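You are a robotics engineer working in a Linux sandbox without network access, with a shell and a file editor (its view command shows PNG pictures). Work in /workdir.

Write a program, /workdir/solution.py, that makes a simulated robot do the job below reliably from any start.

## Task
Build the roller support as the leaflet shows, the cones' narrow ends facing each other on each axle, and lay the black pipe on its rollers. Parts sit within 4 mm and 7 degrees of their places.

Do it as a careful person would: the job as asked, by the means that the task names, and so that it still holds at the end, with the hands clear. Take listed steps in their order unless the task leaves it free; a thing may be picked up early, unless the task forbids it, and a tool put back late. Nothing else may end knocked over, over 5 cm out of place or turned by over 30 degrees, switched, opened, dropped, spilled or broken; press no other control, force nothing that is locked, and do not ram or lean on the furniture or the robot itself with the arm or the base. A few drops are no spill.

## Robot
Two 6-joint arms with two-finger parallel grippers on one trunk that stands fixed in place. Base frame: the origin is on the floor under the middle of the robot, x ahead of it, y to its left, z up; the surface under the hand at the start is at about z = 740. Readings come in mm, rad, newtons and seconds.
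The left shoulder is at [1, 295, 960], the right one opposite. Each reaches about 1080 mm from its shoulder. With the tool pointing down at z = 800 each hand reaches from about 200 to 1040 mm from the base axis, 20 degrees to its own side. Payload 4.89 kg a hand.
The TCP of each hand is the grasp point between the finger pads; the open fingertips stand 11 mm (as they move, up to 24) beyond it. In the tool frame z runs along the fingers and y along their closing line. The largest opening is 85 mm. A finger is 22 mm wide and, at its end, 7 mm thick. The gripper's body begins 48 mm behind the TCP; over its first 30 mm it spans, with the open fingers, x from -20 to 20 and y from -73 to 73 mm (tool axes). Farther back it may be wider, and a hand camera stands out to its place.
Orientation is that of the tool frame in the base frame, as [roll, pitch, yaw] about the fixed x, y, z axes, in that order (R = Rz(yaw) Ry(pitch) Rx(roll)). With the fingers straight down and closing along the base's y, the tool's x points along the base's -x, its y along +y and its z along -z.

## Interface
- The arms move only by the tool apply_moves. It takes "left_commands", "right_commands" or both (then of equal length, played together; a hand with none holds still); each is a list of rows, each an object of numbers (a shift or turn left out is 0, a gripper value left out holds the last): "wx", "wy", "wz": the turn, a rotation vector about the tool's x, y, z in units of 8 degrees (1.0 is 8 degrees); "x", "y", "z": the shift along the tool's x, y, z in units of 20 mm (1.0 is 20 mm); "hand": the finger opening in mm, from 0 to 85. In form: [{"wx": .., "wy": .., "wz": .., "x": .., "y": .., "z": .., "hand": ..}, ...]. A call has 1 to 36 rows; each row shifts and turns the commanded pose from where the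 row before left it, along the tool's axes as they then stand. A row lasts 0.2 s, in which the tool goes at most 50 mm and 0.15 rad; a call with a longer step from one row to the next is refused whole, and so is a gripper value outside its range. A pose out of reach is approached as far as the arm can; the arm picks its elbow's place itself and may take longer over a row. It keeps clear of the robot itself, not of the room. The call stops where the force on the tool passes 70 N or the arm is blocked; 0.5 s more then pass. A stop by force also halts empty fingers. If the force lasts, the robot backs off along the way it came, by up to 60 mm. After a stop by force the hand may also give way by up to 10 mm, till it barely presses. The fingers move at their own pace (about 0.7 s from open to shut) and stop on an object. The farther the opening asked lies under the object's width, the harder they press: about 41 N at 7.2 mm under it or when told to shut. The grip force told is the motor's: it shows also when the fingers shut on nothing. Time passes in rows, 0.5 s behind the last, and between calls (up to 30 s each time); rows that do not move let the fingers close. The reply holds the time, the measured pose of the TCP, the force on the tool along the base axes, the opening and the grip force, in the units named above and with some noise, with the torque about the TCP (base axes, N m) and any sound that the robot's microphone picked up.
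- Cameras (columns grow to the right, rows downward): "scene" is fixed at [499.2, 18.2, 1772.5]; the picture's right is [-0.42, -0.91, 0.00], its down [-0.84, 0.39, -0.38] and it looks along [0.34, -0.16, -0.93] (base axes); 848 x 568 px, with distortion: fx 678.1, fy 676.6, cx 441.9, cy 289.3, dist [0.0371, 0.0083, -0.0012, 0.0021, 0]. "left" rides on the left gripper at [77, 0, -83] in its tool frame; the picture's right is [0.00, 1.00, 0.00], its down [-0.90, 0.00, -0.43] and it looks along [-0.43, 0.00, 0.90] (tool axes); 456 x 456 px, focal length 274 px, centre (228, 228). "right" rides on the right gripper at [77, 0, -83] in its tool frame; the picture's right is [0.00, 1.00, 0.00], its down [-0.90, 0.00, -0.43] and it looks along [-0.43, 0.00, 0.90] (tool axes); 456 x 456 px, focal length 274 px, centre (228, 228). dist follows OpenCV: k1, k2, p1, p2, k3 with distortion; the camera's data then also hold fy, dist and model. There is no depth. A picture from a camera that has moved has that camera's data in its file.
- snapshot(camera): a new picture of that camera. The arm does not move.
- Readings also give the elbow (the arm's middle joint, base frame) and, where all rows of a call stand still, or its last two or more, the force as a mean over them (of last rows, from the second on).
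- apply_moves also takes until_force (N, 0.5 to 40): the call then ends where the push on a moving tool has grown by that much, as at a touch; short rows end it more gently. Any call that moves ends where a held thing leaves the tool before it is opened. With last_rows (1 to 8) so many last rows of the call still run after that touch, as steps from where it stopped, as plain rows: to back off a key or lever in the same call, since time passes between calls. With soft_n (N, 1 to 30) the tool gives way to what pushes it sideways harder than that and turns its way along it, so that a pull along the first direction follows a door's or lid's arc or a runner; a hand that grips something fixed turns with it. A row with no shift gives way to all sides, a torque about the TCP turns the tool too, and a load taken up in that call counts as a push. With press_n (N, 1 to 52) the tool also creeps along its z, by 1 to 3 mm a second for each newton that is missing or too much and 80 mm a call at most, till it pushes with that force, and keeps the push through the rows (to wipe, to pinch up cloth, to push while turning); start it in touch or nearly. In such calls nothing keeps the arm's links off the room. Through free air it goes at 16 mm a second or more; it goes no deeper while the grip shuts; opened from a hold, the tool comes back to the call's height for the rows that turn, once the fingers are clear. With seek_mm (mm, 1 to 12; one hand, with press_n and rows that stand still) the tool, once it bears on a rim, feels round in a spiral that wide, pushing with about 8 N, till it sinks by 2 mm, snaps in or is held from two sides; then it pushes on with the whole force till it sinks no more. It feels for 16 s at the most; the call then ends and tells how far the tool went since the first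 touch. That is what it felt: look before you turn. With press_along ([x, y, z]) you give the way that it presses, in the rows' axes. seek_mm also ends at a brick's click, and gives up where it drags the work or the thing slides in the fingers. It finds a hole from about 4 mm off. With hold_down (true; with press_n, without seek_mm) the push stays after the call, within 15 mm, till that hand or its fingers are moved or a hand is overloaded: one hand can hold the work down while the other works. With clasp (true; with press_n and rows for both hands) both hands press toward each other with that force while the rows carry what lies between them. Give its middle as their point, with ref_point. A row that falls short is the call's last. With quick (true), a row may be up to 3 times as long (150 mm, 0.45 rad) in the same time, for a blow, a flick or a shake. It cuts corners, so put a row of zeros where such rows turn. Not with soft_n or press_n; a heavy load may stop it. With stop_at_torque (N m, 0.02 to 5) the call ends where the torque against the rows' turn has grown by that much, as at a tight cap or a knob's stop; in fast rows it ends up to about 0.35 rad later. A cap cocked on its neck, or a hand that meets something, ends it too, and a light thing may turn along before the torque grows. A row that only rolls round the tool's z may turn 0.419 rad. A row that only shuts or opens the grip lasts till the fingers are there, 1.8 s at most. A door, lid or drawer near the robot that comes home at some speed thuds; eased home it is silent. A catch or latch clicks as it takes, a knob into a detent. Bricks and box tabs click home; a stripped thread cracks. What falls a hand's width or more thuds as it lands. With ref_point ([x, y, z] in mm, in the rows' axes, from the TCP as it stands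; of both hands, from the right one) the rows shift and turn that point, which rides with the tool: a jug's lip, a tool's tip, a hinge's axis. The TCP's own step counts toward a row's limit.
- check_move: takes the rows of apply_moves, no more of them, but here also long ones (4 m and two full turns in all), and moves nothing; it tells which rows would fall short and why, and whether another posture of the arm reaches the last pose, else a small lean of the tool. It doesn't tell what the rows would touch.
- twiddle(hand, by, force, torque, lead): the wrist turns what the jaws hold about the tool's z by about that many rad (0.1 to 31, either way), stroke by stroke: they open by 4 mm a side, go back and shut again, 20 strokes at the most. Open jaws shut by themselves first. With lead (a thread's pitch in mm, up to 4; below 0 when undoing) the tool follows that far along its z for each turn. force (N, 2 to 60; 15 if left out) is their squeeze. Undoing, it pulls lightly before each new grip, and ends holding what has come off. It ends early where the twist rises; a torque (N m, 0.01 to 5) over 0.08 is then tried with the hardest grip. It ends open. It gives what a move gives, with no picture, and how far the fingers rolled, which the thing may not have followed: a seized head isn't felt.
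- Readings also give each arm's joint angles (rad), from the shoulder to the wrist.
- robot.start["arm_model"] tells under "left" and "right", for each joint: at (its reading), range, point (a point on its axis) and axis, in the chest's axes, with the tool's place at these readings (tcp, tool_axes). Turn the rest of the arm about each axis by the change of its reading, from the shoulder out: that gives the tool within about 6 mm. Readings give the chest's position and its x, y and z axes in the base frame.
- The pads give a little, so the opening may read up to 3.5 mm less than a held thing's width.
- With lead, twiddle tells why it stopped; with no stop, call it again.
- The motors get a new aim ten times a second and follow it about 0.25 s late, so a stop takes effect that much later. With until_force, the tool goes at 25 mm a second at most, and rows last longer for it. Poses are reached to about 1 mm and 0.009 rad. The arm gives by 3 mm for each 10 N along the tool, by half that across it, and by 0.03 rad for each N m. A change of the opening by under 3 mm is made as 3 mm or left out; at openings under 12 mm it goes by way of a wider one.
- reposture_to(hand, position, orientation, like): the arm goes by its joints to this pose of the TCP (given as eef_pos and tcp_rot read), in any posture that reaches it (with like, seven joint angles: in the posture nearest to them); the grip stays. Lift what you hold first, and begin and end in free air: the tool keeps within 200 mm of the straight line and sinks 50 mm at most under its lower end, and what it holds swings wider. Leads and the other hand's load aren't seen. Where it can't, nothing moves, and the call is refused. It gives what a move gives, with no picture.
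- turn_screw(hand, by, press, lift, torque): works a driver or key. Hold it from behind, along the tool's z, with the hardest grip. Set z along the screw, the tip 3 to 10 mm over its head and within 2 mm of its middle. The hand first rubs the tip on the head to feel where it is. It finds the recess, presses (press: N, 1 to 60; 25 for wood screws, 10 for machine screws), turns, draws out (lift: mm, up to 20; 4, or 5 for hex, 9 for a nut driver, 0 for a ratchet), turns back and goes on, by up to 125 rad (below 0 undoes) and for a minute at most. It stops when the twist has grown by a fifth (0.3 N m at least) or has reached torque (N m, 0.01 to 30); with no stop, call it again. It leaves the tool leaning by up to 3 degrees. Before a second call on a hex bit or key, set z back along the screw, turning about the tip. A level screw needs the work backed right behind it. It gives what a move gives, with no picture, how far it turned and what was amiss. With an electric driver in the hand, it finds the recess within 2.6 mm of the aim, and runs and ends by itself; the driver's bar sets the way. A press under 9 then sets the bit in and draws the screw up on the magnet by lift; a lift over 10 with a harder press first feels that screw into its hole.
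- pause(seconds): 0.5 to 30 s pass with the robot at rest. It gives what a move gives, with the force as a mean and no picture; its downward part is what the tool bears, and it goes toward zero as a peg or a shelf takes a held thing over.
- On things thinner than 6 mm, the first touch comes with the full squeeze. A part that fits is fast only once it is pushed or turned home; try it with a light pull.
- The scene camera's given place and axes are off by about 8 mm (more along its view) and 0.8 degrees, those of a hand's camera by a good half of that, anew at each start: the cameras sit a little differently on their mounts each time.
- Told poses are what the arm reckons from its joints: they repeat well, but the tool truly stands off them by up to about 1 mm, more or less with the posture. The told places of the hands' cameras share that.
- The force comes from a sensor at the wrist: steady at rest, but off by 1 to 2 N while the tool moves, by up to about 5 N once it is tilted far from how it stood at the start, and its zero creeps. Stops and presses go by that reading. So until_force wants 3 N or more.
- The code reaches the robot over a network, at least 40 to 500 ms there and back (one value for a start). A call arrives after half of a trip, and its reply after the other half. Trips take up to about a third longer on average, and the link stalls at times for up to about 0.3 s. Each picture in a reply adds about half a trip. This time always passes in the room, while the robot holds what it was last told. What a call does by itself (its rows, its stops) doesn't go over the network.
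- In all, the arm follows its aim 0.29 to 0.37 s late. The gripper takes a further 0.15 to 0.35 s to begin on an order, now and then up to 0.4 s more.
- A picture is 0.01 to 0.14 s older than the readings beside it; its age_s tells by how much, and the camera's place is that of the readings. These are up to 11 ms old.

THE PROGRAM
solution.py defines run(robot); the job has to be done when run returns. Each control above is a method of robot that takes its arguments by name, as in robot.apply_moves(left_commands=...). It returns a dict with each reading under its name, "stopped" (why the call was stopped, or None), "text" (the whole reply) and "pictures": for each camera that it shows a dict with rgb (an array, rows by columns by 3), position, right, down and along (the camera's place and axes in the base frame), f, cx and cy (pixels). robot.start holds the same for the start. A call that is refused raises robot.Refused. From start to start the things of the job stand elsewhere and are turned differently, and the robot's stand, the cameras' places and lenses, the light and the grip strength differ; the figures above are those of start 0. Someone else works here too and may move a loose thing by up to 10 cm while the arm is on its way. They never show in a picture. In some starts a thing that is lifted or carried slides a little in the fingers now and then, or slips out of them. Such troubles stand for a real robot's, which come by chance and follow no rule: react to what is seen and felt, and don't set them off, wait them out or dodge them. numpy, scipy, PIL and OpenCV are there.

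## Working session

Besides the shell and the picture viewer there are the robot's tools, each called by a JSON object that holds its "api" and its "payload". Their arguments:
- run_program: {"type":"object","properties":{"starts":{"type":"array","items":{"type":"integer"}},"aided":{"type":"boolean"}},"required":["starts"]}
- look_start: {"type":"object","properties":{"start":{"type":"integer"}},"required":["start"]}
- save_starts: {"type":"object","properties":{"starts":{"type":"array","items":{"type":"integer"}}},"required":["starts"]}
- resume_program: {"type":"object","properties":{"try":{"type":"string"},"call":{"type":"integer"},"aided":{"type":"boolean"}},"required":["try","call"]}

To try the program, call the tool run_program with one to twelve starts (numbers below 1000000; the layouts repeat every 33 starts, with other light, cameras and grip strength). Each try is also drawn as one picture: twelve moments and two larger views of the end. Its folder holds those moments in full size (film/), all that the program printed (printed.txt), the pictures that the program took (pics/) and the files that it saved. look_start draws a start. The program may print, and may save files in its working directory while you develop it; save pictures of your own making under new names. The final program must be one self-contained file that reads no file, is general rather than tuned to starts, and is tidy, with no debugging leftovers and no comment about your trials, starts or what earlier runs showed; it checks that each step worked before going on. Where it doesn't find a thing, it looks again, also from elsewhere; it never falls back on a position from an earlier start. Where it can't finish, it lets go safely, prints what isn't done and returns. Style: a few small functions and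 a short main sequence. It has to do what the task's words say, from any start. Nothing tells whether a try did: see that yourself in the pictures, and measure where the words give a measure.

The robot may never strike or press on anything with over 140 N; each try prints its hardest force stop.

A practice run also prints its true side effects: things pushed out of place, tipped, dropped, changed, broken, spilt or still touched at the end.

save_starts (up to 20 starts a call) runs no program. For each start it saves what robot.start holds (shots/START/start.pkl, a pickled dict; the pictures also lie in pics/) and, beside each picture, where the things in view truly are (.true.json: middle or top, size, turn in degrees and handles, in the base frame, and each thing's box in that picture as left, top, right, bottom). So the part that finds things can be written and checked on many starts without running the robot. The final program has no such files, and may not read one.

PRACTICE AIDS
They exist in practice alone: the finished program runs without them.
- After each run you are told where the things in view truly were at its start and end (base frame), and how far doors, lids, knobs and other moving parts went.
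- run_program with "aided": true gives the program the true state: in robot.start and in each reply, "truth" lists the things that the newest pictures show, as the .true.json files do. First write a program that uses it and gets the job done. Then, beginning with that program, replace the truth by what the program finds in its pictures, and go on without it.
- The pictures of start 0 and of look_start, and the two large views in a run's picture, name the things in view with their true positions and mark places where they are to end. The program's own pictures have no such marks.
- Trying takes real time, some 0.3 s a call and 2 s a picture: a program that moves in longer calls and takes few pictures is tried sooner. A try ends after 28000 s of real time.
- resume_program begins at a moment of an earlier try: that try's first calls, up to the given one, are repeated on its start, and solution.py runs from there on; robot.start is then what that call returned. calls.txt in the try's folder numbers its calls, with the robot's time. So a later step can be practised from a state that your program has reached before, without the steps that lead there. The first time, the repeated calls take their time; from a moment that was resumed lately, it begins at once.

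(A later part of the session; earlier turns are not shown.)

```bash
cd /workdir/s; cat d_plan.py e_arm.py
```

```text
# ---------------------------------------------------------------- choosing grips and paths

# A way to hold a part: the width between the pads, the opening to come and go with, the half length and the middle
# of the line that the pads hold, the turn from the part's axes that puts x along that line and y across the pads,
# and by how much a good grip may read under the width.
Hold = namedtuple('Hold', 'width opening half middle turn give', defaults=[(0, 0, 0), (0, 0, 0), 4])
HOLDS = {'sleeve': [Hold(24, 31, 9), Hold(18, 25, 0, turn=(0, 0, 90))],
         'cone': [Hold(50, 58, 5, (10, 0, 0)), Hold(30, 38, 0, turn=(0, 0, 90))],
         'cheek': [Hold(6, 20, 9, (x, 0, 0)) for x in (0, -30, 30, -60, 60)]
                  + [Hold(5, 19, 9, (x, 24, -42.5), (-90, 0, 0)) for x in (0, -60, 60)],
         'pin': [Hold(16, 24, 6.5, (-15, 0, 0))],
         'pipe': [Hold(48, 62, 9, (x, 0, 0)) for x in (0, -50, 50)]}
BACK = 45


class Move(namedtuple('Move', 'cost arm hold grip part pick seat')):
    """One hand's trip with one part; pick is the turn of the part at which the grip is meant."""

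    def tool(self, back=0):
        return self.part.pose @ self.pick @ self.grip @ shift(0, 0, -back)


@cache
def grips(kind, hold):
    """Tool poses in the part's frame, and how poorly each holds."""
    line, tip, poses, costs = np.linspace(-1, 1, 9)[:, None] * hold.half * X, fingertip(hold.width), [], []
    flips = (0,) if kind in REVERSIBLE else (0, 180)
    pitches = np.arange(-90, 91, 7.5) if hold.half else [0]
    asides, depths = (-8.5, -6, -3, 0, 3, 6, 8.5), (2.5, 4.5, 7, 10.5, 15, 20, 26)
    for flip, pitch, aside, depth in product(flips, pitches, asides, depths):
        grip = turn(Y, pitch) @ turn(Z, flip) @ DOWN @ shift(aside, 0, depth - tip)
        x, _, z = apply(inv(grip), line).T
        cover = np.clip(np.minimum(11 - abs(x), tip - z) / 3, 0, 1).mean()
        if cover > .28:
            poses.append(shift(hold.middle) @ turn(hold.turn) @ grip)
            costs.append(3 * (1 - cover) + .01 * abs(aside) + 4.5 * (1 - depth / 26) ** 2)
    return np.array(poses), np.array(costs) + 2 * (hold != HOLDS[kind][0])


@cache
def symmetries(kind):
    """The turns that leave a part as it is."""
    spins = [0] if kind == 'cheek' else range(0, 360, 15 if kind == 'pin' else 6)
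    flips = (0, 180) if kind in REVERSIBLE else (0,)
    return np.array([turn(X, spin) @ turn(Z, flip) for spin in spins for flip in flips])


def leaning(poses):
    lean = np.degrees(np.arccos(np.clip(-poses[..., 2, 2], -1, 1)))
    return np.where(lean < 78, (lean / 30) ** 2, np.inf)


def strain(arm, poses):
    """How awkward tool poses are for an arm; infinite where it can't take them or would touch the room."""
    balls, spare, roll = limbs(arm.side, poses)
    able = (spare > 5) & (abs(roll) < 168)
    clear = np.zeros(able.shape)
    clear[able] = gap(balls[able][..., :3], [arm.room], balls[able][..., 3], 20)
    cost = leaning(poses) + (np.maximum(60 - spare, 0) / 45) ** 2 + (roll / 170) ** 8 / 2 + ((20 - clear) / 11) ** 2
    return np.where(able & (clear > 4), cost, np.inf)


def cruising(arm, poses):
    """The strain of poses above the work, where the hand has to clear the room too."""
    return np.where(gap(hand_points(poses, arm.opening, 3), [arm.room]) > 5, strain(arm, poses), np.inf)


def clear_ways(part, things, frames):
    """The shortest level shifts, along and across the frames' axes, after which a loose part can be lifted."""
    grids = [(solid, np.array(list(product(*np.linspace(solid.low, solid.high, 9).T)))) for solid in part.solids]
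    inner = [grid[(grid @ solid.normals.T < solid.limits + .1).all(1)] for solid, grid in grids]
    points = apply(part.pose, np.vstack([part.corners, *inner]))
    least = np.where(np.arange(24) < 10, min(gap(points, things), 0) - 1, 2)

    def clear(way):
        path = np.vstack([np.linspace(0, way, 8), np.linspace(way + 3 * Z, way + 80 * Z, 16)])
        return (gap(points + path[:, None], things) > least).all()

    if clear(3 * Z):
        return [3 * Z]
    lines = [np.outer(range(10, 100, 10), (frame @ turn(Z, yaw))[:3, 0]) + 3 * Z
             for frame, yaw in product(frames, range(0, 360, 45))]
    return [way for line in lines for way in islice(filter(clear, line), 1)] or [3 * Z]


def access(arm, spot, hold, tools, things, margin=1.2):
    """The cost of taking or leaving a part at a spot with each of these tool poses; infinite where it can't be done.

    The empty hand comes and goes along its fingers, the loaded one along the spot's way.
    """
    back, out = -BACK * tools[:, :3, 2], np.broadcast_to(spot.way_out, (len(tools), 3))
    others, cost = [thing for thing in things if thing is not spot], np.zeros(len(tools))
    clear = gap(hand_points(tools, hold.opening, 9), others)
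    for (share, rise), loaded in product(((0, 0), (1, 0), (1, 60), (.3, 0), (.65, 0), (1, 20), (1, 40)), (False, True)):
        able = (cost < np.inf) & (clear > margin)
        if not able.any():
            break
        poses = tools[able].copy()
        poses[:, :3, 3] += share * (out if loaded else back)[able] + rise * Z
        if share in (0, 1) and rise in (0, 60):
            cost[able] = np.maximum(cost[able], strain(arm, poses))
        balls = limbs(arm.side, poses)[0]
        clear[able] = np.min([clear[able], gap(hand_points(poses, hold.width if loaded else hold.opening), others),
                              gap(balls[..., :3], others, balls[..., 3], 12) / 2], 0)
    for failed in arm.failures:
        cost += 5 * np.exp(-norm((tools - failed) / (.3, .3, .3, 20), axis=(1, 2)) ** 2)
    return np.where(clear > margin, cost + ((6 - clear) / 3.5) ** 2, np.inf)


class Options:
    """The costs of one arm's and one hold's grips (rows) and turns (columns) at a spot, worked out as far as needed.

    A loose cheek may also be pinched askew; the pads then set it straight.
    """

    def __init__(self, things, stopovers, arm, hold, spot, loose_cheek):
        self.things, self.arm, self.hold, self.spot = things, arm, hold, spot
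        self.grips, self.turns = grips(spot.kind, hold)[0], symmetries(spot.kind)
        if spot in stopovers and not spot.holder:
            self.turns = self.turns[::5]
        self.askew = np.zeros(len(self.turns))
        if loose_cheek and not any(hold.turn):
            tilts = np.array([0, -8, 8, -15, 15, -19, 19, -23, 23])
            self.turns, self.askew = np.array([turn(X, tilt) for tilt in tilts]), abs(tilts) / 10
        self.cost = leaning(spot.pose @ self.turns @ self.grips[:, None])
        self.unknown, self.least = self.cost.copy(), self.cost.min(1)

    def work_out(self, limits):
        """Replace the lower bounds that are within each grip's limit by the true costs."""
        rows, columns = due = np.nonzero(self.unknown <= limits[:, None])
        if len(rows):
            tools = self.spot.pose @ self.turns[columns] @ self.grips[rows]
            self.cost[due] = access(self.arm, self.spot, self.hold, tools, self.things) + self.askew[columns]
            self.unknown[due], self.least = np.inf, self.cost.min(1)


def best_move(options, arms, parts, seats, limit):
    """The easiest way within a limit for one hand to bring one of the parts to one of the seats, or None."""
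    moves = []
    for arm, hold in product(arms, HOLDS[parts[0].kind]):
        poses, poorly = grips(parts[0].kind, hold)
        ends = [[options(arm, hold, spot, spot.kind == 'cheek' and not spot.holder) for spot in parts],
                [options(arm, hold, spot, False) for spot in seats]]
        for near, far in (ends, ends[::-1]):
            rest = poorly + np.min([end.least for end in far], 0)
            for end in near:
                end.work_out(limit - rest)
        total = rest + np.min([end.least for end in near], 0)
        row = total.argmin()
        if total[row] <= limit:
            source, target = (min(group, key=lambda end: end.least[row]) for group in ends)
            pick = source.turns[source.cost[row].argmin()]
            moves.append(Move(total[row], arm, hold, poses[row], source.spot, pick, target.spot))
    return min(moves, key=lambda move: move.cost, default=None)


def next_move(arms, parts, seat, stopovers, things):
    """The first move of the shortest chain of easy moves that brings one of the parts to the seat, or None."""
    options = cache(partial(Options, things, stopovers))
    for most in (8.5, 12, 20):
        goals, spots = [seat], stopovers
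        while goals:
            for limit in np.geomspace(.5, most, 8):
                if move := best_move(options, arms, parts, goals, limit):
                    return move
            goals = [spot for spot in spots
                     if any(best_move(options, arms, [spot], goals, most / n) for n in (4, 2, 1))]
            spots = [spot for spot in spots if spot not in goals]


def pinches(part, middle, hold, depth):
    """Tool poses at any angle at which the pads close on the widest of a part."""
    turns = np.array([shift(middle) @ turn(Z, yaw) @ turn(Y, pitch) @ turn(X, roll) @ DOWN
                      for yaw, pitch, roll in product(range(0, 360, 15), range(-72, 73, 12), (-25, 0, 25))])
    tip = fingertip(hold.width)
    tools = np.vstack([turns @ shift(aside, 0, depth - tip) for aside in (-7, 0, 7)])
    x, y, z = np.einsum('tij,tcj->itc', inv(tools)[:, :3, :3], apply(part.pose, part.corners) - tools[:, None, :3, 3])
    near, held = (np.array([np.where((abs(x) < 11 + rim) & (z < tip + rim), side * y, 0).max(1) for side in (-1, 1)])
                  for rim in (4, -1))
    tools[:, :3, 3] += tools[:, :3, 1] * (near[1] - near[0])[:, None] / 2
    return tools[(abs(near.sum(0) - hold.width + 2.5) < 3.5) & (held > np.maximum(near - .7, 5)).all(0)]


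def any_pinch(arms, part, spot, things):
    """The easiest way to pinch a loose part anyhow, draw it out along the fingers and bring it to a spot, or None."""
    middle, moves = apply(part.pose, part.solids[0].corners.mean(0)), []
    for width, depth in product(range(17, 53, 7), (-3, 3, 7, 13)):
        hold = Hold(width, width + 6, 0, give=16)
        tools = pinches(part, middle, hold, depth)
        ways = -BACK * tools[:, :3, 2]
        path = np.hstack([np.linspace(0, ways, 8, axis=1), np.linspace(ways, ways + 60 * Z, 7, axis=1)])
        free = gap(middle + path, things, within=12) > gap(middle[None], things, within=12) - 1
        for arm in arms if free.any() else ():
            costs = access(arm, Thing(part.kind, part.pose, way=ways[free]), hold, tools[free], things)
            best = costs.argmin()
            grip, source = inv(part.pose) @ tools[free][best], Thing(part.kind, part.pose, way=ways[free][best])
            moves.append(Move(costs[best] + (13 - depth) / 4, arm, hold, grip, source, np.eye(4), spot))
    return min((move for move in moves if move.cost < np.inf), key=lambda move: move.cost, default=None)


def best_drop(arm, seat):
    """The turn of a seat at which an arm leaves its load most easily, the way it holds it now, or None."""
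    turns, others = symmetries(seat.kind), [thing for thing in arm.things if thing is not arm.load]
    costs = access(arm, seat, arm.hold, seat.pose @ turns @ inv(arm.load.local), others, 0)
    return turns[costs.argmin()] if costs.min() < np.inf else None


def entry(arm, seat, drop):
    """The tool pose at which the load stands at the beginning of a seat's way."""
    return shift(seat.way_out) @ seat.pose @ drop @ inv(arm.load.local)


def pointing(place, along):
    """A tool pose with the fingers along a downward direction."""
    axis = np.cross(-Z, unit(along))
    return shift(place) @ turn(unit(axis), np.degrees(np.arcsin(norm(axis)))) @ DOWN


def rolled(side, pose, roll):
    """The pose turned about the fingers till the last joint stands at roll."""
    return pose @ turn(Z, roll - limbs(side, pose)[2])


def raised(arm, pose):
    """The pose lifted till the hand and its load clear all that stands on the table."""
    tops = [apply(thing.pose, thing.corners)[:, 2].max() for thing in arm.things if thing not in (arm.room, arm.load)]
    points = np.vstack([hand_points(pose, 40), apply(pose, np.array([[110, 0, -95]]))]
                       + ([apply(pose @ arm.load.local, arm.load.corners)] if arm.load else []))
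    return shift(0, 0, max(max(tops + [TABLE + 87]) + 18 - points[:, 2].min(), 0)) @ pose


def sweep(side, start, goal, bends=()):
    """Poses from start to goal, by way of the bends, that don't take the last joint past its stop."""
    rolls = limbs(side, np.array([start, goal]))[2]
    along, swing = start[:3, 2], (goal - start)[:3, 2]
    places = np.array([start[:3, 3], *bends, goal[:3, 3]])
    ends = np.r_[0, np.cumsum(norm(np.diff(places, axis=0), axis=1))]
    count = int(max(ends[-1] / (22 if len(bends) else 42), norm(swing) / .09, abs(rolls[1] - rolls[0]) / 6.5)) + 1
    return [rolled(side, pointing([np.interp(t * ends[-1], ends, values) for values in places.T], along + t * swing),
                   np.interp(t, (0, 1), rolls)) for t in np.linspace(0, 1, count + 1)[1:]]


def bypass(arm, start, end):
    """The bends of a level way on which the load passes round the other things rather than over them."""
    grid = apply(arm.room.pose, np.array(list(product(range(-235, -30, 28), range(-392, 393, 28), [0]))))
    nodes = np.vstack([start[:3, 3], end[:3, 3], grid]) * (1, 1, 0) + (TABLE + 35) * Z
    lengths, size = norm(nodes[:, None] - nodes, axis=-1), norm(arm.load.corners, axis=1).max() + 25
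    a, b = np.nonzero(lengths < 90)
    others = [thing for thing in arm.things if thing not in (arm.room, arm.load)]
    crowding = 1 - gap(np.linspace(nodes[a], nodes[b], 4, axis=1), others, within=size).clip(0) / size
    costs = np.zeros_like(lengths)
    brink = (arm.room.pose[0, 3] - 170 - nodes[b, 0]).clip(0) / 110
    costs[a, b] = lengths[a, b] * (.15 + crowding ** 2 + brink ** 2)
    following, way = dijkstra(costs, indices=1, return_predecessors=True)[1], [0]
    while following[way[-1]] > 1:
        way.append(following[way[-1]])
    return nodes[way[1:]] * (1, 1, 0) + min(start[2, 3], end[2, 3]) * Z


def route(arm, goal):
    """A path above the things on the table that keeps the arm off the room, and how much it strains the arm."""
    side, start, end = arm.side, raised(arm, arm.aim), raised(arm, goal)
    choices = [(sweep(side, start, end), 0)]
    for x, detour in ((-170, .5), (-250, 2)):
        hub = pointing(apply(arm.room.pose, np.array([x, 200 * side, 165])), -Z)
        stops = [start, *(rolled(side, hub, roll) for roll in limbs(side, np.array([start, end]))[2]), end]
        choices.append(([pose for a, b in zip(stops, stops[1:]) for pose in sweep(side, a, b)], detour))
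    if arm.load:
        choices.append((sweep(side, start, end, bypass(arm, start, end)), -4))
    paths = []
    for poses, detour in choices:
        path = np.array([raised(arm, pose) for pose in poses])
        costs = cruising(arm, path)
        paths.append(([start, *path, goal], costs.max() - costs[[0, -1]].max().clip(max=50) + detour))
    return min(paths, key=lambda found: found[1])


def viewpoint(arm, target, distance, roll):
    """An easy tool pose that points at the target, with the last joint near roll, or None."""
    leans = product(np.arange(-.8, .9, .2), repeat=2)
    poses = [pointing(target, (x, y, -1)) @ shift(0, 0, -distance) for x, y in leans]
    poses = np.array([raised(arm, rolled(arm.side, pose, roll)) for pose in poses])
    costs = cruising(arm, poses)
    return poses[costs.argmin()] if costs.min() < np.inf else None


# ---------------------------------------------------------------- moving

class Arm:
    """One arm with its camera; aim is the pose that it was last told."""

    def __init__(self, robot, name, room, things):
        self.robot, self.name, self.room, self.things = robot, name, room, things
        self.side, self.mount, self.white = 1 if name == 'left' else -1, np.eye(4), None
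        self.load, self.hold, self.parked, self.failures = None, None, False, []
        self.read(robot.start)
        self.aim = self.pose

    def read(self, reply):
        self.pose = shift(reply[f'{self.name}_eef_pos'])
        self.pose[:3, :3] = Rotation.from_euler('xyz', reply[f'{self.name}_tcp_rot']).as_matrix()
        self.opening = reply[f'{self.name}_grip_width']

    def picture(self):
        return self.robot.snapshot(camera=self.name)['pictures'][self.name]

    def look(self):
        return View(self, self.picture())

    def send(self, rows, goal, **options):
        """Play rows that lead to goal; returns whether they ran to their end."""
        for first in range(0, len(rows), 36):
            reply = self.robot.apply_moves(**{f'{self.name}_commands': rows[first:first + 36]}, **options)
            self.read(reply)
            if stopped := reply['stopped'] or 'leant' in reply['text']:
                break
        miss, twist = offset(goal, self.pose)
        arrived, soft = not stopped and norm(miss) < 3 and norm(twist) < 2, 'soft_n' in options
        self.aim = goal @ nudge(.3 * np.r_[miss, twist]) if arrived and not soft else self.pose
        if self.load and (self.opening < 2 or 'left the tool' in str(stopped)):
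            raise Missing(self.unload())
        return arrived or soft and not stopped

    def move(self, *goals, step=45, opening=None, **options):
        """Go straight from goal to goal, by so many mm a row; returns whether the way was free."""
        rows, pose = [], self.aim
        for goal in goals:
            way, twist = offset(pose, goal)
            count = int(max(norm(way) / step, norm(twist) / 8.3)) + 1
            for done in range(count):
                values = np.r_[turn(twist, -done / count)[:3, :3] @ way / 20, twist / 8] / count
                rows.append(dict(zip(('x', 'y', 'z', 'wx', 'wy', 'wz'), values.tolist())))
            pose = goal
        if opening is not None:
            rows[0]['hand'] = opening
        self.parked = False
        return self.send(rows + [{'x': 0}] * ('soft_n' not in options), pose, **options)

    def approach(self, *goals, force=10):
        """Go slowly and stop at a touch; returns whether the last goal was reached."""
        self.move(*goals, step=5, until_force=force)
        return norm((self.pose - goals[-1])[:3, 3]) < 2.5

    def feel(self, way, step, force):
        """Go straight, giving way sideways, till the force stops it; returns whether the way was free."""
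        return self.move(shift(way) @ self.aim, step=step, until_force=force, soft_n=2)

    def grip(self, opening):
        self.send([{'hand': opening}, {'x': 0}], self.aim)

    def unload(self, holder=None, way=(0, 0, 0)):
        part, self.load = self.load, None
        part.settle(part.pose, holder, way)
        return part

    def withdraw(self):
        """Take the empty hand up and away from the work."""
        if raised(self, self.aim)[2, 3] > self.aim[2, 3] + 1:
            self.move(self.aim @ shift(0, 0, -BACK), step=15)
        self.move(raised(self, self.aim), opening=85)

    def let_go(self, holder=None, way=(0, 0, 0)):
        self.unload(holder, way)
        self.grip(self.hold.opening)
        self.withdraw()

    def feel_height(self, height):
        """Stand the load on what lies beneath, where its height is known, to learn how far it has slid."""
        self.move(shift(0, 0, 2) @ self.aim)
        if not self.move(shift(0, 0, -16) @ self.aim, step=1.5, until_force=8):
            self.load.settle(shift(0, 0, height - self.load.pose[2, 3]) @ self.load.pose, self)

    def set_down(self):
        """Lower the load till it touches, and leave it; that always works."""
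        height = apply(self.load.pose, self.load.corners)[:, 2].min() - TABLE
        self.move(shift(0, 0, -height - 5) @ self.aim, step=1.5, until_force=5)
        self.let_go()
        return True

    def slide_home(self, seat):
        """Feel the load in along a seat's way, slowly where it enters and where it ends, and leave it there.

        Returns whether it went well on; if not, it is drawn out again.
        """
        out, length, stops = unit(seat.way_out), norm(seat.way), 0
        depth = length
        for _ in range(7):
            mark, step = next(leg for leg in ((length - 15, 1), (4, 4.5), (-10, 1)) if depth > leg[0] + 1)
            free = self.feel(out * (mark - depth), step, 8)
            way = (self.load.pose - seat.pose)[:3, 3]
            depth, astray, stops = way @ out, norm(np.cross(way, out)) > 6, stops + (not free)
            if astray or stops == 4 or depth < (-8 if free else 3):
                break
        if free or astray or depth > length / 2:
            self.feel(out * (length - depth), 4.5, 20)
            return False
        self.let_go(seat.holder, seat.way)
        return True
```

```bash
cd /workdir/s; cat f_job.py
```

```text
# ---------------------------------------------------------------- the job

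class Job:
    """What is known of the table, and the steps of the work."""

    def __init__(self, robot):
        self.bench, self.chair, self.cheek = (Thing(kind, np.eye(4)) for kind in ('bench', 'chair', 'cheek'))
        self.room, self.things = Thing('room', np.eye(4), self.bench), []
        self.parts, self.seats = stock(self.bench) + [self.cheek], leaflet(self.chair)
        self.arms = self.left, self.right = [Arm(robot, name, self.room, self.things) for name in ('left', 'right')]

    # -- getting about

    def park(self, arm):
        if not arm.parked:
            rest = pointing((400, 340 * arm.side, 1000), -Z)
            arm.parked = arm.move(*route(arm, rest)[0] if self.things else sweep(arm.side, arm.aim, rest))

    def travel(self, arm, goal):
        """Go over the things to a goal, with the other arm out of the way; returns whether it got there."""
        self.park(self.left if arm is self.right else self.right)
        path, cost = route(arm, goal)
        return cost < np.inf and arm.move(*path, step=12 if arm.load else 45)

    def views(self, arm, targets):
        """Pictures from the given targets, distances and angles of the last joint, as far as they are in reach."""
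        poses = [viewpoint(arm, *target) for target in targets]
        return [arm.look() for pose in poses if pose is not None and self.travel(arm, pose)]

    def on_bench(self, *place):
        return apply(self.bench.pose, np.array(place))

    # -- finding things

    def find_bench(self):
        arm, views = self.right, []
        self.park(self.left)
        self.things += [self.bench, self.room] + self.parts[:-1]
        for y in (-150, -320, 20):
            arm.move(*sweep(arm.side, arm.aim, pointing((640, y, 1040), (.25, 0, -1))), opening=85)
            picture = arm.picture()
            arm.white = whiteness([picture])
            views.append(View(arm, picture))
            if Search(views, self.bench, self.things).run() > .3:
                self.bench.local[2, 3] = TABLE
                return views
        raise Trouble('the racks were not found')

    def survey(self):
        """Find the bench, the chair and the cheek, and calibrate both hands' cameras on them."""
        views = self.find_bench()
        views += self.views(self.right, [(self.on_bench(-60, y, 0), 280, 0) for y in (-250, 270)])
        self.calibrate(views, 3, 1)
        self.left.white = self.right.white
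        for thing in (self.chair, self.cheek):
            self.things.append(thing)
            if Search(views, thing, self.things).run() < .3:
                self.find_again(self.right, thing)
        close = [(apply(self.chair.pose, np.array([-70, 0, 30])), 150, roll) for roll in (-130, -10, 110)]
        self.calibrate(views + self.views(self.right, close), 3, 1)
        spots = [((-150, 270, 20), -110), ((-40, 250, 30), 0), ((-100, 150, 30), 110)]
        views = self.views(self.left, [(self.on_bench(*spot), 170, roll) for spot, roll in spots] + close[::-1])
        self.left.white = self.right.white * whiteness([{'rgb': view.rgb} for view in views])
        for view in views:
            view.rgb *= self.right.white / self.left.white
        self.calibrate(views, 1, 0)

    def calibrate(self, views, level, yaw):
        """Fit a camera's mount together with the things that stand on the table."""
        for reach in (16, 4):
            free = {thing: play(thing, level, yaw=yaw) for thing in self.things if not thing.holder}
            shares = fit(views, self.things, free, reach, calibrate=True)
        if shares[self.bench] < .3:
            raise Trouble(f'the {views[0].arm.name} camera could not be calibrated')

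    def freedom(self, thing, wide):
        """How far a thing, and what holds it, may be from where it is believed to be."""
        if thing is self.bench:
            return {thing: play(thing, 3 if wide else 1)}
        if thing.holder:
            return {thing: slack(thing, wide), **self.freedom(thing.holder, wide)}
        return {thing: play(thing, 8, yaw=5) if wide else play(thing, .5, yaw=.2)}

    def measure(self, view, thing):
        """Correct a thing's pose by a picture; returns whether it is about where it was."""
        results = [(.55 if thing.kind == 'pipe' else .25, False, {})]  # A pipe's sides match anywhere along it.
        for wide in (False, True):
            free = self.freedom(thing, wide)
            before = {other: other.local for other in free}
            share = fit([view], self.things, free, 14 if wide else 5)[thing]
            results.append((share - .12 * wide, True, {other: other.local for other in free}))
            for other in free:
                other.local = before[other]
        _, found, poses = max(results, key=lambda result: result[0])
        for other in poses:
            other.local = poses[other]
        return found

    def search(self, arm, thing, target, distance, rolls):
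        """Look at a target from several sides; returns how surely the thing was found."""
        views = self.views(arm, [(target, distance, roll) for roll in rolls])
        spots = [spot for spot in self.seats + stock(self.bench)
                 if spot.kind == thing.kind and norm((spot.pose[:3, 3] - target)[:2]) < 150]
        return Search(views, thing, self.things).run(spots) if len(views) > 1 else 0

    def find_again(self, arm, thing):
        """Look for a thing where it was, then all over the table, and measure it from close by."""
        last = thing.pose[:3, 3] * (1, 1, 0) + TABLE * Z
        places = [self.on_bench(x, y, 0) for x, y in ((-100, 0), (-100, -280), (90, -350), (-100, 280), (90, 330))]
        for place in 2 * [last, *sorted(places, key=lambda place: norm(place - last))]:
            eye = arm if arm.load else self.left if place[1] > self.bench.pose[1, 3] + 150 else self.right
            if self.search(eye, thing, place, 230, (-60, 50)) > .25:
                middle = apply(thing.pose, thing.corners.mean(0))
                if self.search(eye, thing, middle, 170 if thing is self.chair else 120, (-100, -10, 80)) > .4:
                    return
        raise Trouble(f'the {thing.kind} is lost')

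    # -- choosing what to do

    def free_places(self, kind):
        """The two roomiest places on the table."""
        standing = [thing for thing in self.things if thing is not self.room and thing.holder not in self.arms]
        places = apply(self.bench.pose, np.array(list(product(range(-220, -60, 20), range(-340, 341, 20), [3]))))
        ample = 110 if kind in ('cheek', 'pipe') else 70
        space = gap(places[:, None], standing, within=ample) - .03 * abs(places[:, 1])
        first = places[space.argmax()]
        return first[:2], places[np.argmax(space - 100 * (norm(places - first, axis=1) < 200)), :2]

    def stopovers(self, kind):
        """Free pegs and places on the table to leave a part for a new grip."""
        pegs = [(peg, y) for peg, places in PEG_Y.items() for y in places if kind in (peg, 'sleeve')]
        spots = [on_peg(self.bench, kind, *peg, flip) for peg in pegs for flip in (0, 180)[:1 + (kind == 'cone')]]
        lying = product(self.free_places(kind), resting_poses(kind, 60 if kind == 'cheek' else 90))
        return ([spot for spot in spots if not self.part_at(spot, 30)]
                + [Thing(kind, shift(place, 0) @ pose, way=12 * Z) for place, pose in lying])

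    def part_at(self, spot, within=3.5):
        return next((part for part in self.parts if norm((part.pose - spot.pose)[:3, 3]) < within), None)

    def rescue(self, part, seat, stopovers):
        """The next move that brings a stray part towards a seat, or None."""
        others = [thing for thing in self.things if thing is not part]
        if part.holder:
            return next_move(self.arms, [part], seat, stopovers, others)
        ways = clear_ways(part, others, (self.bench.pose, self.chair.pose))
        sources = [Thing(part.kind, part.pose, way=way) for way in ways]
        spot = Thing(part.kind, shift(self.free_places(part.kind)[0] - part.pose[:2, 3], 0) @ part.pose, way=12 * Z)
        if move := next_move(self.arms, sources, seat, stopovers, others) or any_pinch(self.arms, part, spot, others):
            part.way = move.part.way
            return move._replace(part=part)

    def plan(self, seat):
        """The next move towards filling a seat; a part that lies about goes first."""
        fitted = [self.part_at(other) for other in self.seats[:self.seats.index(seat)]]
        parts = [part for part in self.parts if part.kind == seat.kind and part not in fitted]
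        stocked, stopovers = [part for part in parts if part.holder is self.bench], self.stopovers(seat.kind)
        for part in parts:
            if move := part not in stocked and self.rescue(part, seat, stopovers):
                return move
        if move := stocked and next_move(self.arms, stocked, seat, stopovers, self.things):
            return move
        raise Trouble(f'no hand can bring a {seat.kind}')

    # -- handling

    def reach_for(self, move):
        """Bring the open fingers round a part, checking its place by sight; returns whether they got there."""
        arm, part = move.arm, move.part
        if not self.travel(arm, raised(arm, move.tool(BACK))):
            return False
        seen = self.measure(arm.look(), part)
        arm.move(raised(arm, move.tool(BACK)), opening=move.hold.opening)
        seen = seen or arm.approach(move.tool(BACK)) and self.measure(arm.look(), part)
        return seen and arm.approach(move.tool(BACK), move.tool())

    def take(self, move):
        """Grip a part and draw it out of its place."""
        arm, part, hold = move.arm, move.part, move.hold
        there = self.reach_for(move)
        tool, out, home = move.tool(), shift(part.way_out) @ move.tool(), (part.holder, part.way)
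        if there:
            arm.grip(0)
            if max(hold.width - hold.give, 2) < arm.opening < hold.width + 2:
                part.settle(part.pose @ move.pick, arm)
                arm.load, arm.hold, part.local[1, 3] = part, hold, inv(move.grip)[1, 3]
                if arm.move(out, raised(arm, out), step=5, until_force=20) or arm.pose[2, 3] > out[2, 3] + 40:
                    return
                arm.approach(out if arm.pose[2, 3] > out[2, 3] + 3 else tool, tool)
                arm.unload(*home)
            arm.grip(hold.opening)
        arm.failures.append(tool)
        raise Missing(part)

    def line_up(self, arm, seat, drop):
        """Bring the load to where a seat's way begins, checking both by sight; returns whether that worked."""
        if not self.travel(arm, raised(arm, entry(arm, seat, drop))):
            return False
        view = arm.look()
        follow_load(view, self.things)
        if seat.holder and not self.measure(view, seat.holder) and seat.holder is self.chair:
            return False
        arm.approach(raised(arm, entry(arm, seat, drop)), entry(arm, seat, drop))
        follow_load(arm.look(), self.things)
        if seat.holder and seat.kind == 'cheek':
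            arm.feel_height(seat.pose[2, 3] - SAG)
        return True

    def insert(self, arm, seat, drop):
        """Leave the load on a seat, also trying a little to either side; returns whether it went."""
        part, local = arm.load, arm.load.local
        unsure = unit(np.cross(arm.pose[:3, :3].T @ unit(seat.way_out), Y) + .1 * X)
        for error in (0, 2.5, -2.5, 5, -5):
            part.local = shift(error * unsure) @ local
            if not arm.approach(entry(arm, seat, drop)):
                break
            if arm.slide_home(seat) if seat.holder and seat.kind != 'pipe' else arm.set_down():
                return True
        part.local = local
        return False

    def put(self, arm, seat):
        """Bring the load to a seat and look whether it stays there; returns False if it is still in the hand."""
        part, drop = arm.load, best_drop(arm, seat)
        if drop is None:
            return False
        if not (self.line_up(arm, seat, drop) and self.insert(arm, seat, drop)):
            arm.failures.append(seat.pose @ drop @ inv(part.local))
            return False
        if not self.measure(arm.look(), part) or seat.holder and not self.part_at(seat, 3):
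            raise Missing(part)
        return True

    def deliver(self, arm, seat):
        """Bring the load to a seat; where that fails twice, lay it on the table to be found and gripped anew."""
        for _ in range(2):
            if self.put(arm, seat):
                return
            self.find_again(arm, self.chair)
        part, tilt = arm.load, shift(-seat.pose[:3, 3]) @ seat.pose
        for place, yaw in product(self.free_places(seat.kind), range(0, 360, 45)):
            if self.put(arm, Thing(seat.kind, shift(place, TABLE + 60) @ turn(Z, yaw) @ tilt, way=12 * Z)):
                raise Missing(part)
        raise Trouble(f'no place was found to lay the {seat.kind} down')

    def fill(self, seat):
        """Work till a part sits on a seat."""
        for _ in range(10):
            move = self.plan(seat)
            try:
                self.take(move)
                self.deliver(move.arm, move.seat)
            except Missing as missing:
                move.arm.withdraw()
                self.find_again(move.arm, self.chair)
                self.find_again(move.arm, missing.thing)
            if self.part_at(seat):
                return
        raise Trouble(f'a {seat.kind} could not be fitted')

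    def finish(self):
        """Empty the hands and take them away from the work."""
        for arm in self.arms:
            with suppress(Missing):
                if arm.load:
                    arm.set_down()
            self.park(arm)


def run(robot):
    job, done = Job(robot), 0
    try:
        job.survey()
        for seat in job.seats:
            job.fill(seat)
            done += 1
    except (Trouble, robot.Refused) as trouble:
        print(f'Stopped, as {trouble}. Not fitted:', ', '.join(seat.kind for seat in job.seats[done:]))
    job.finish()
```

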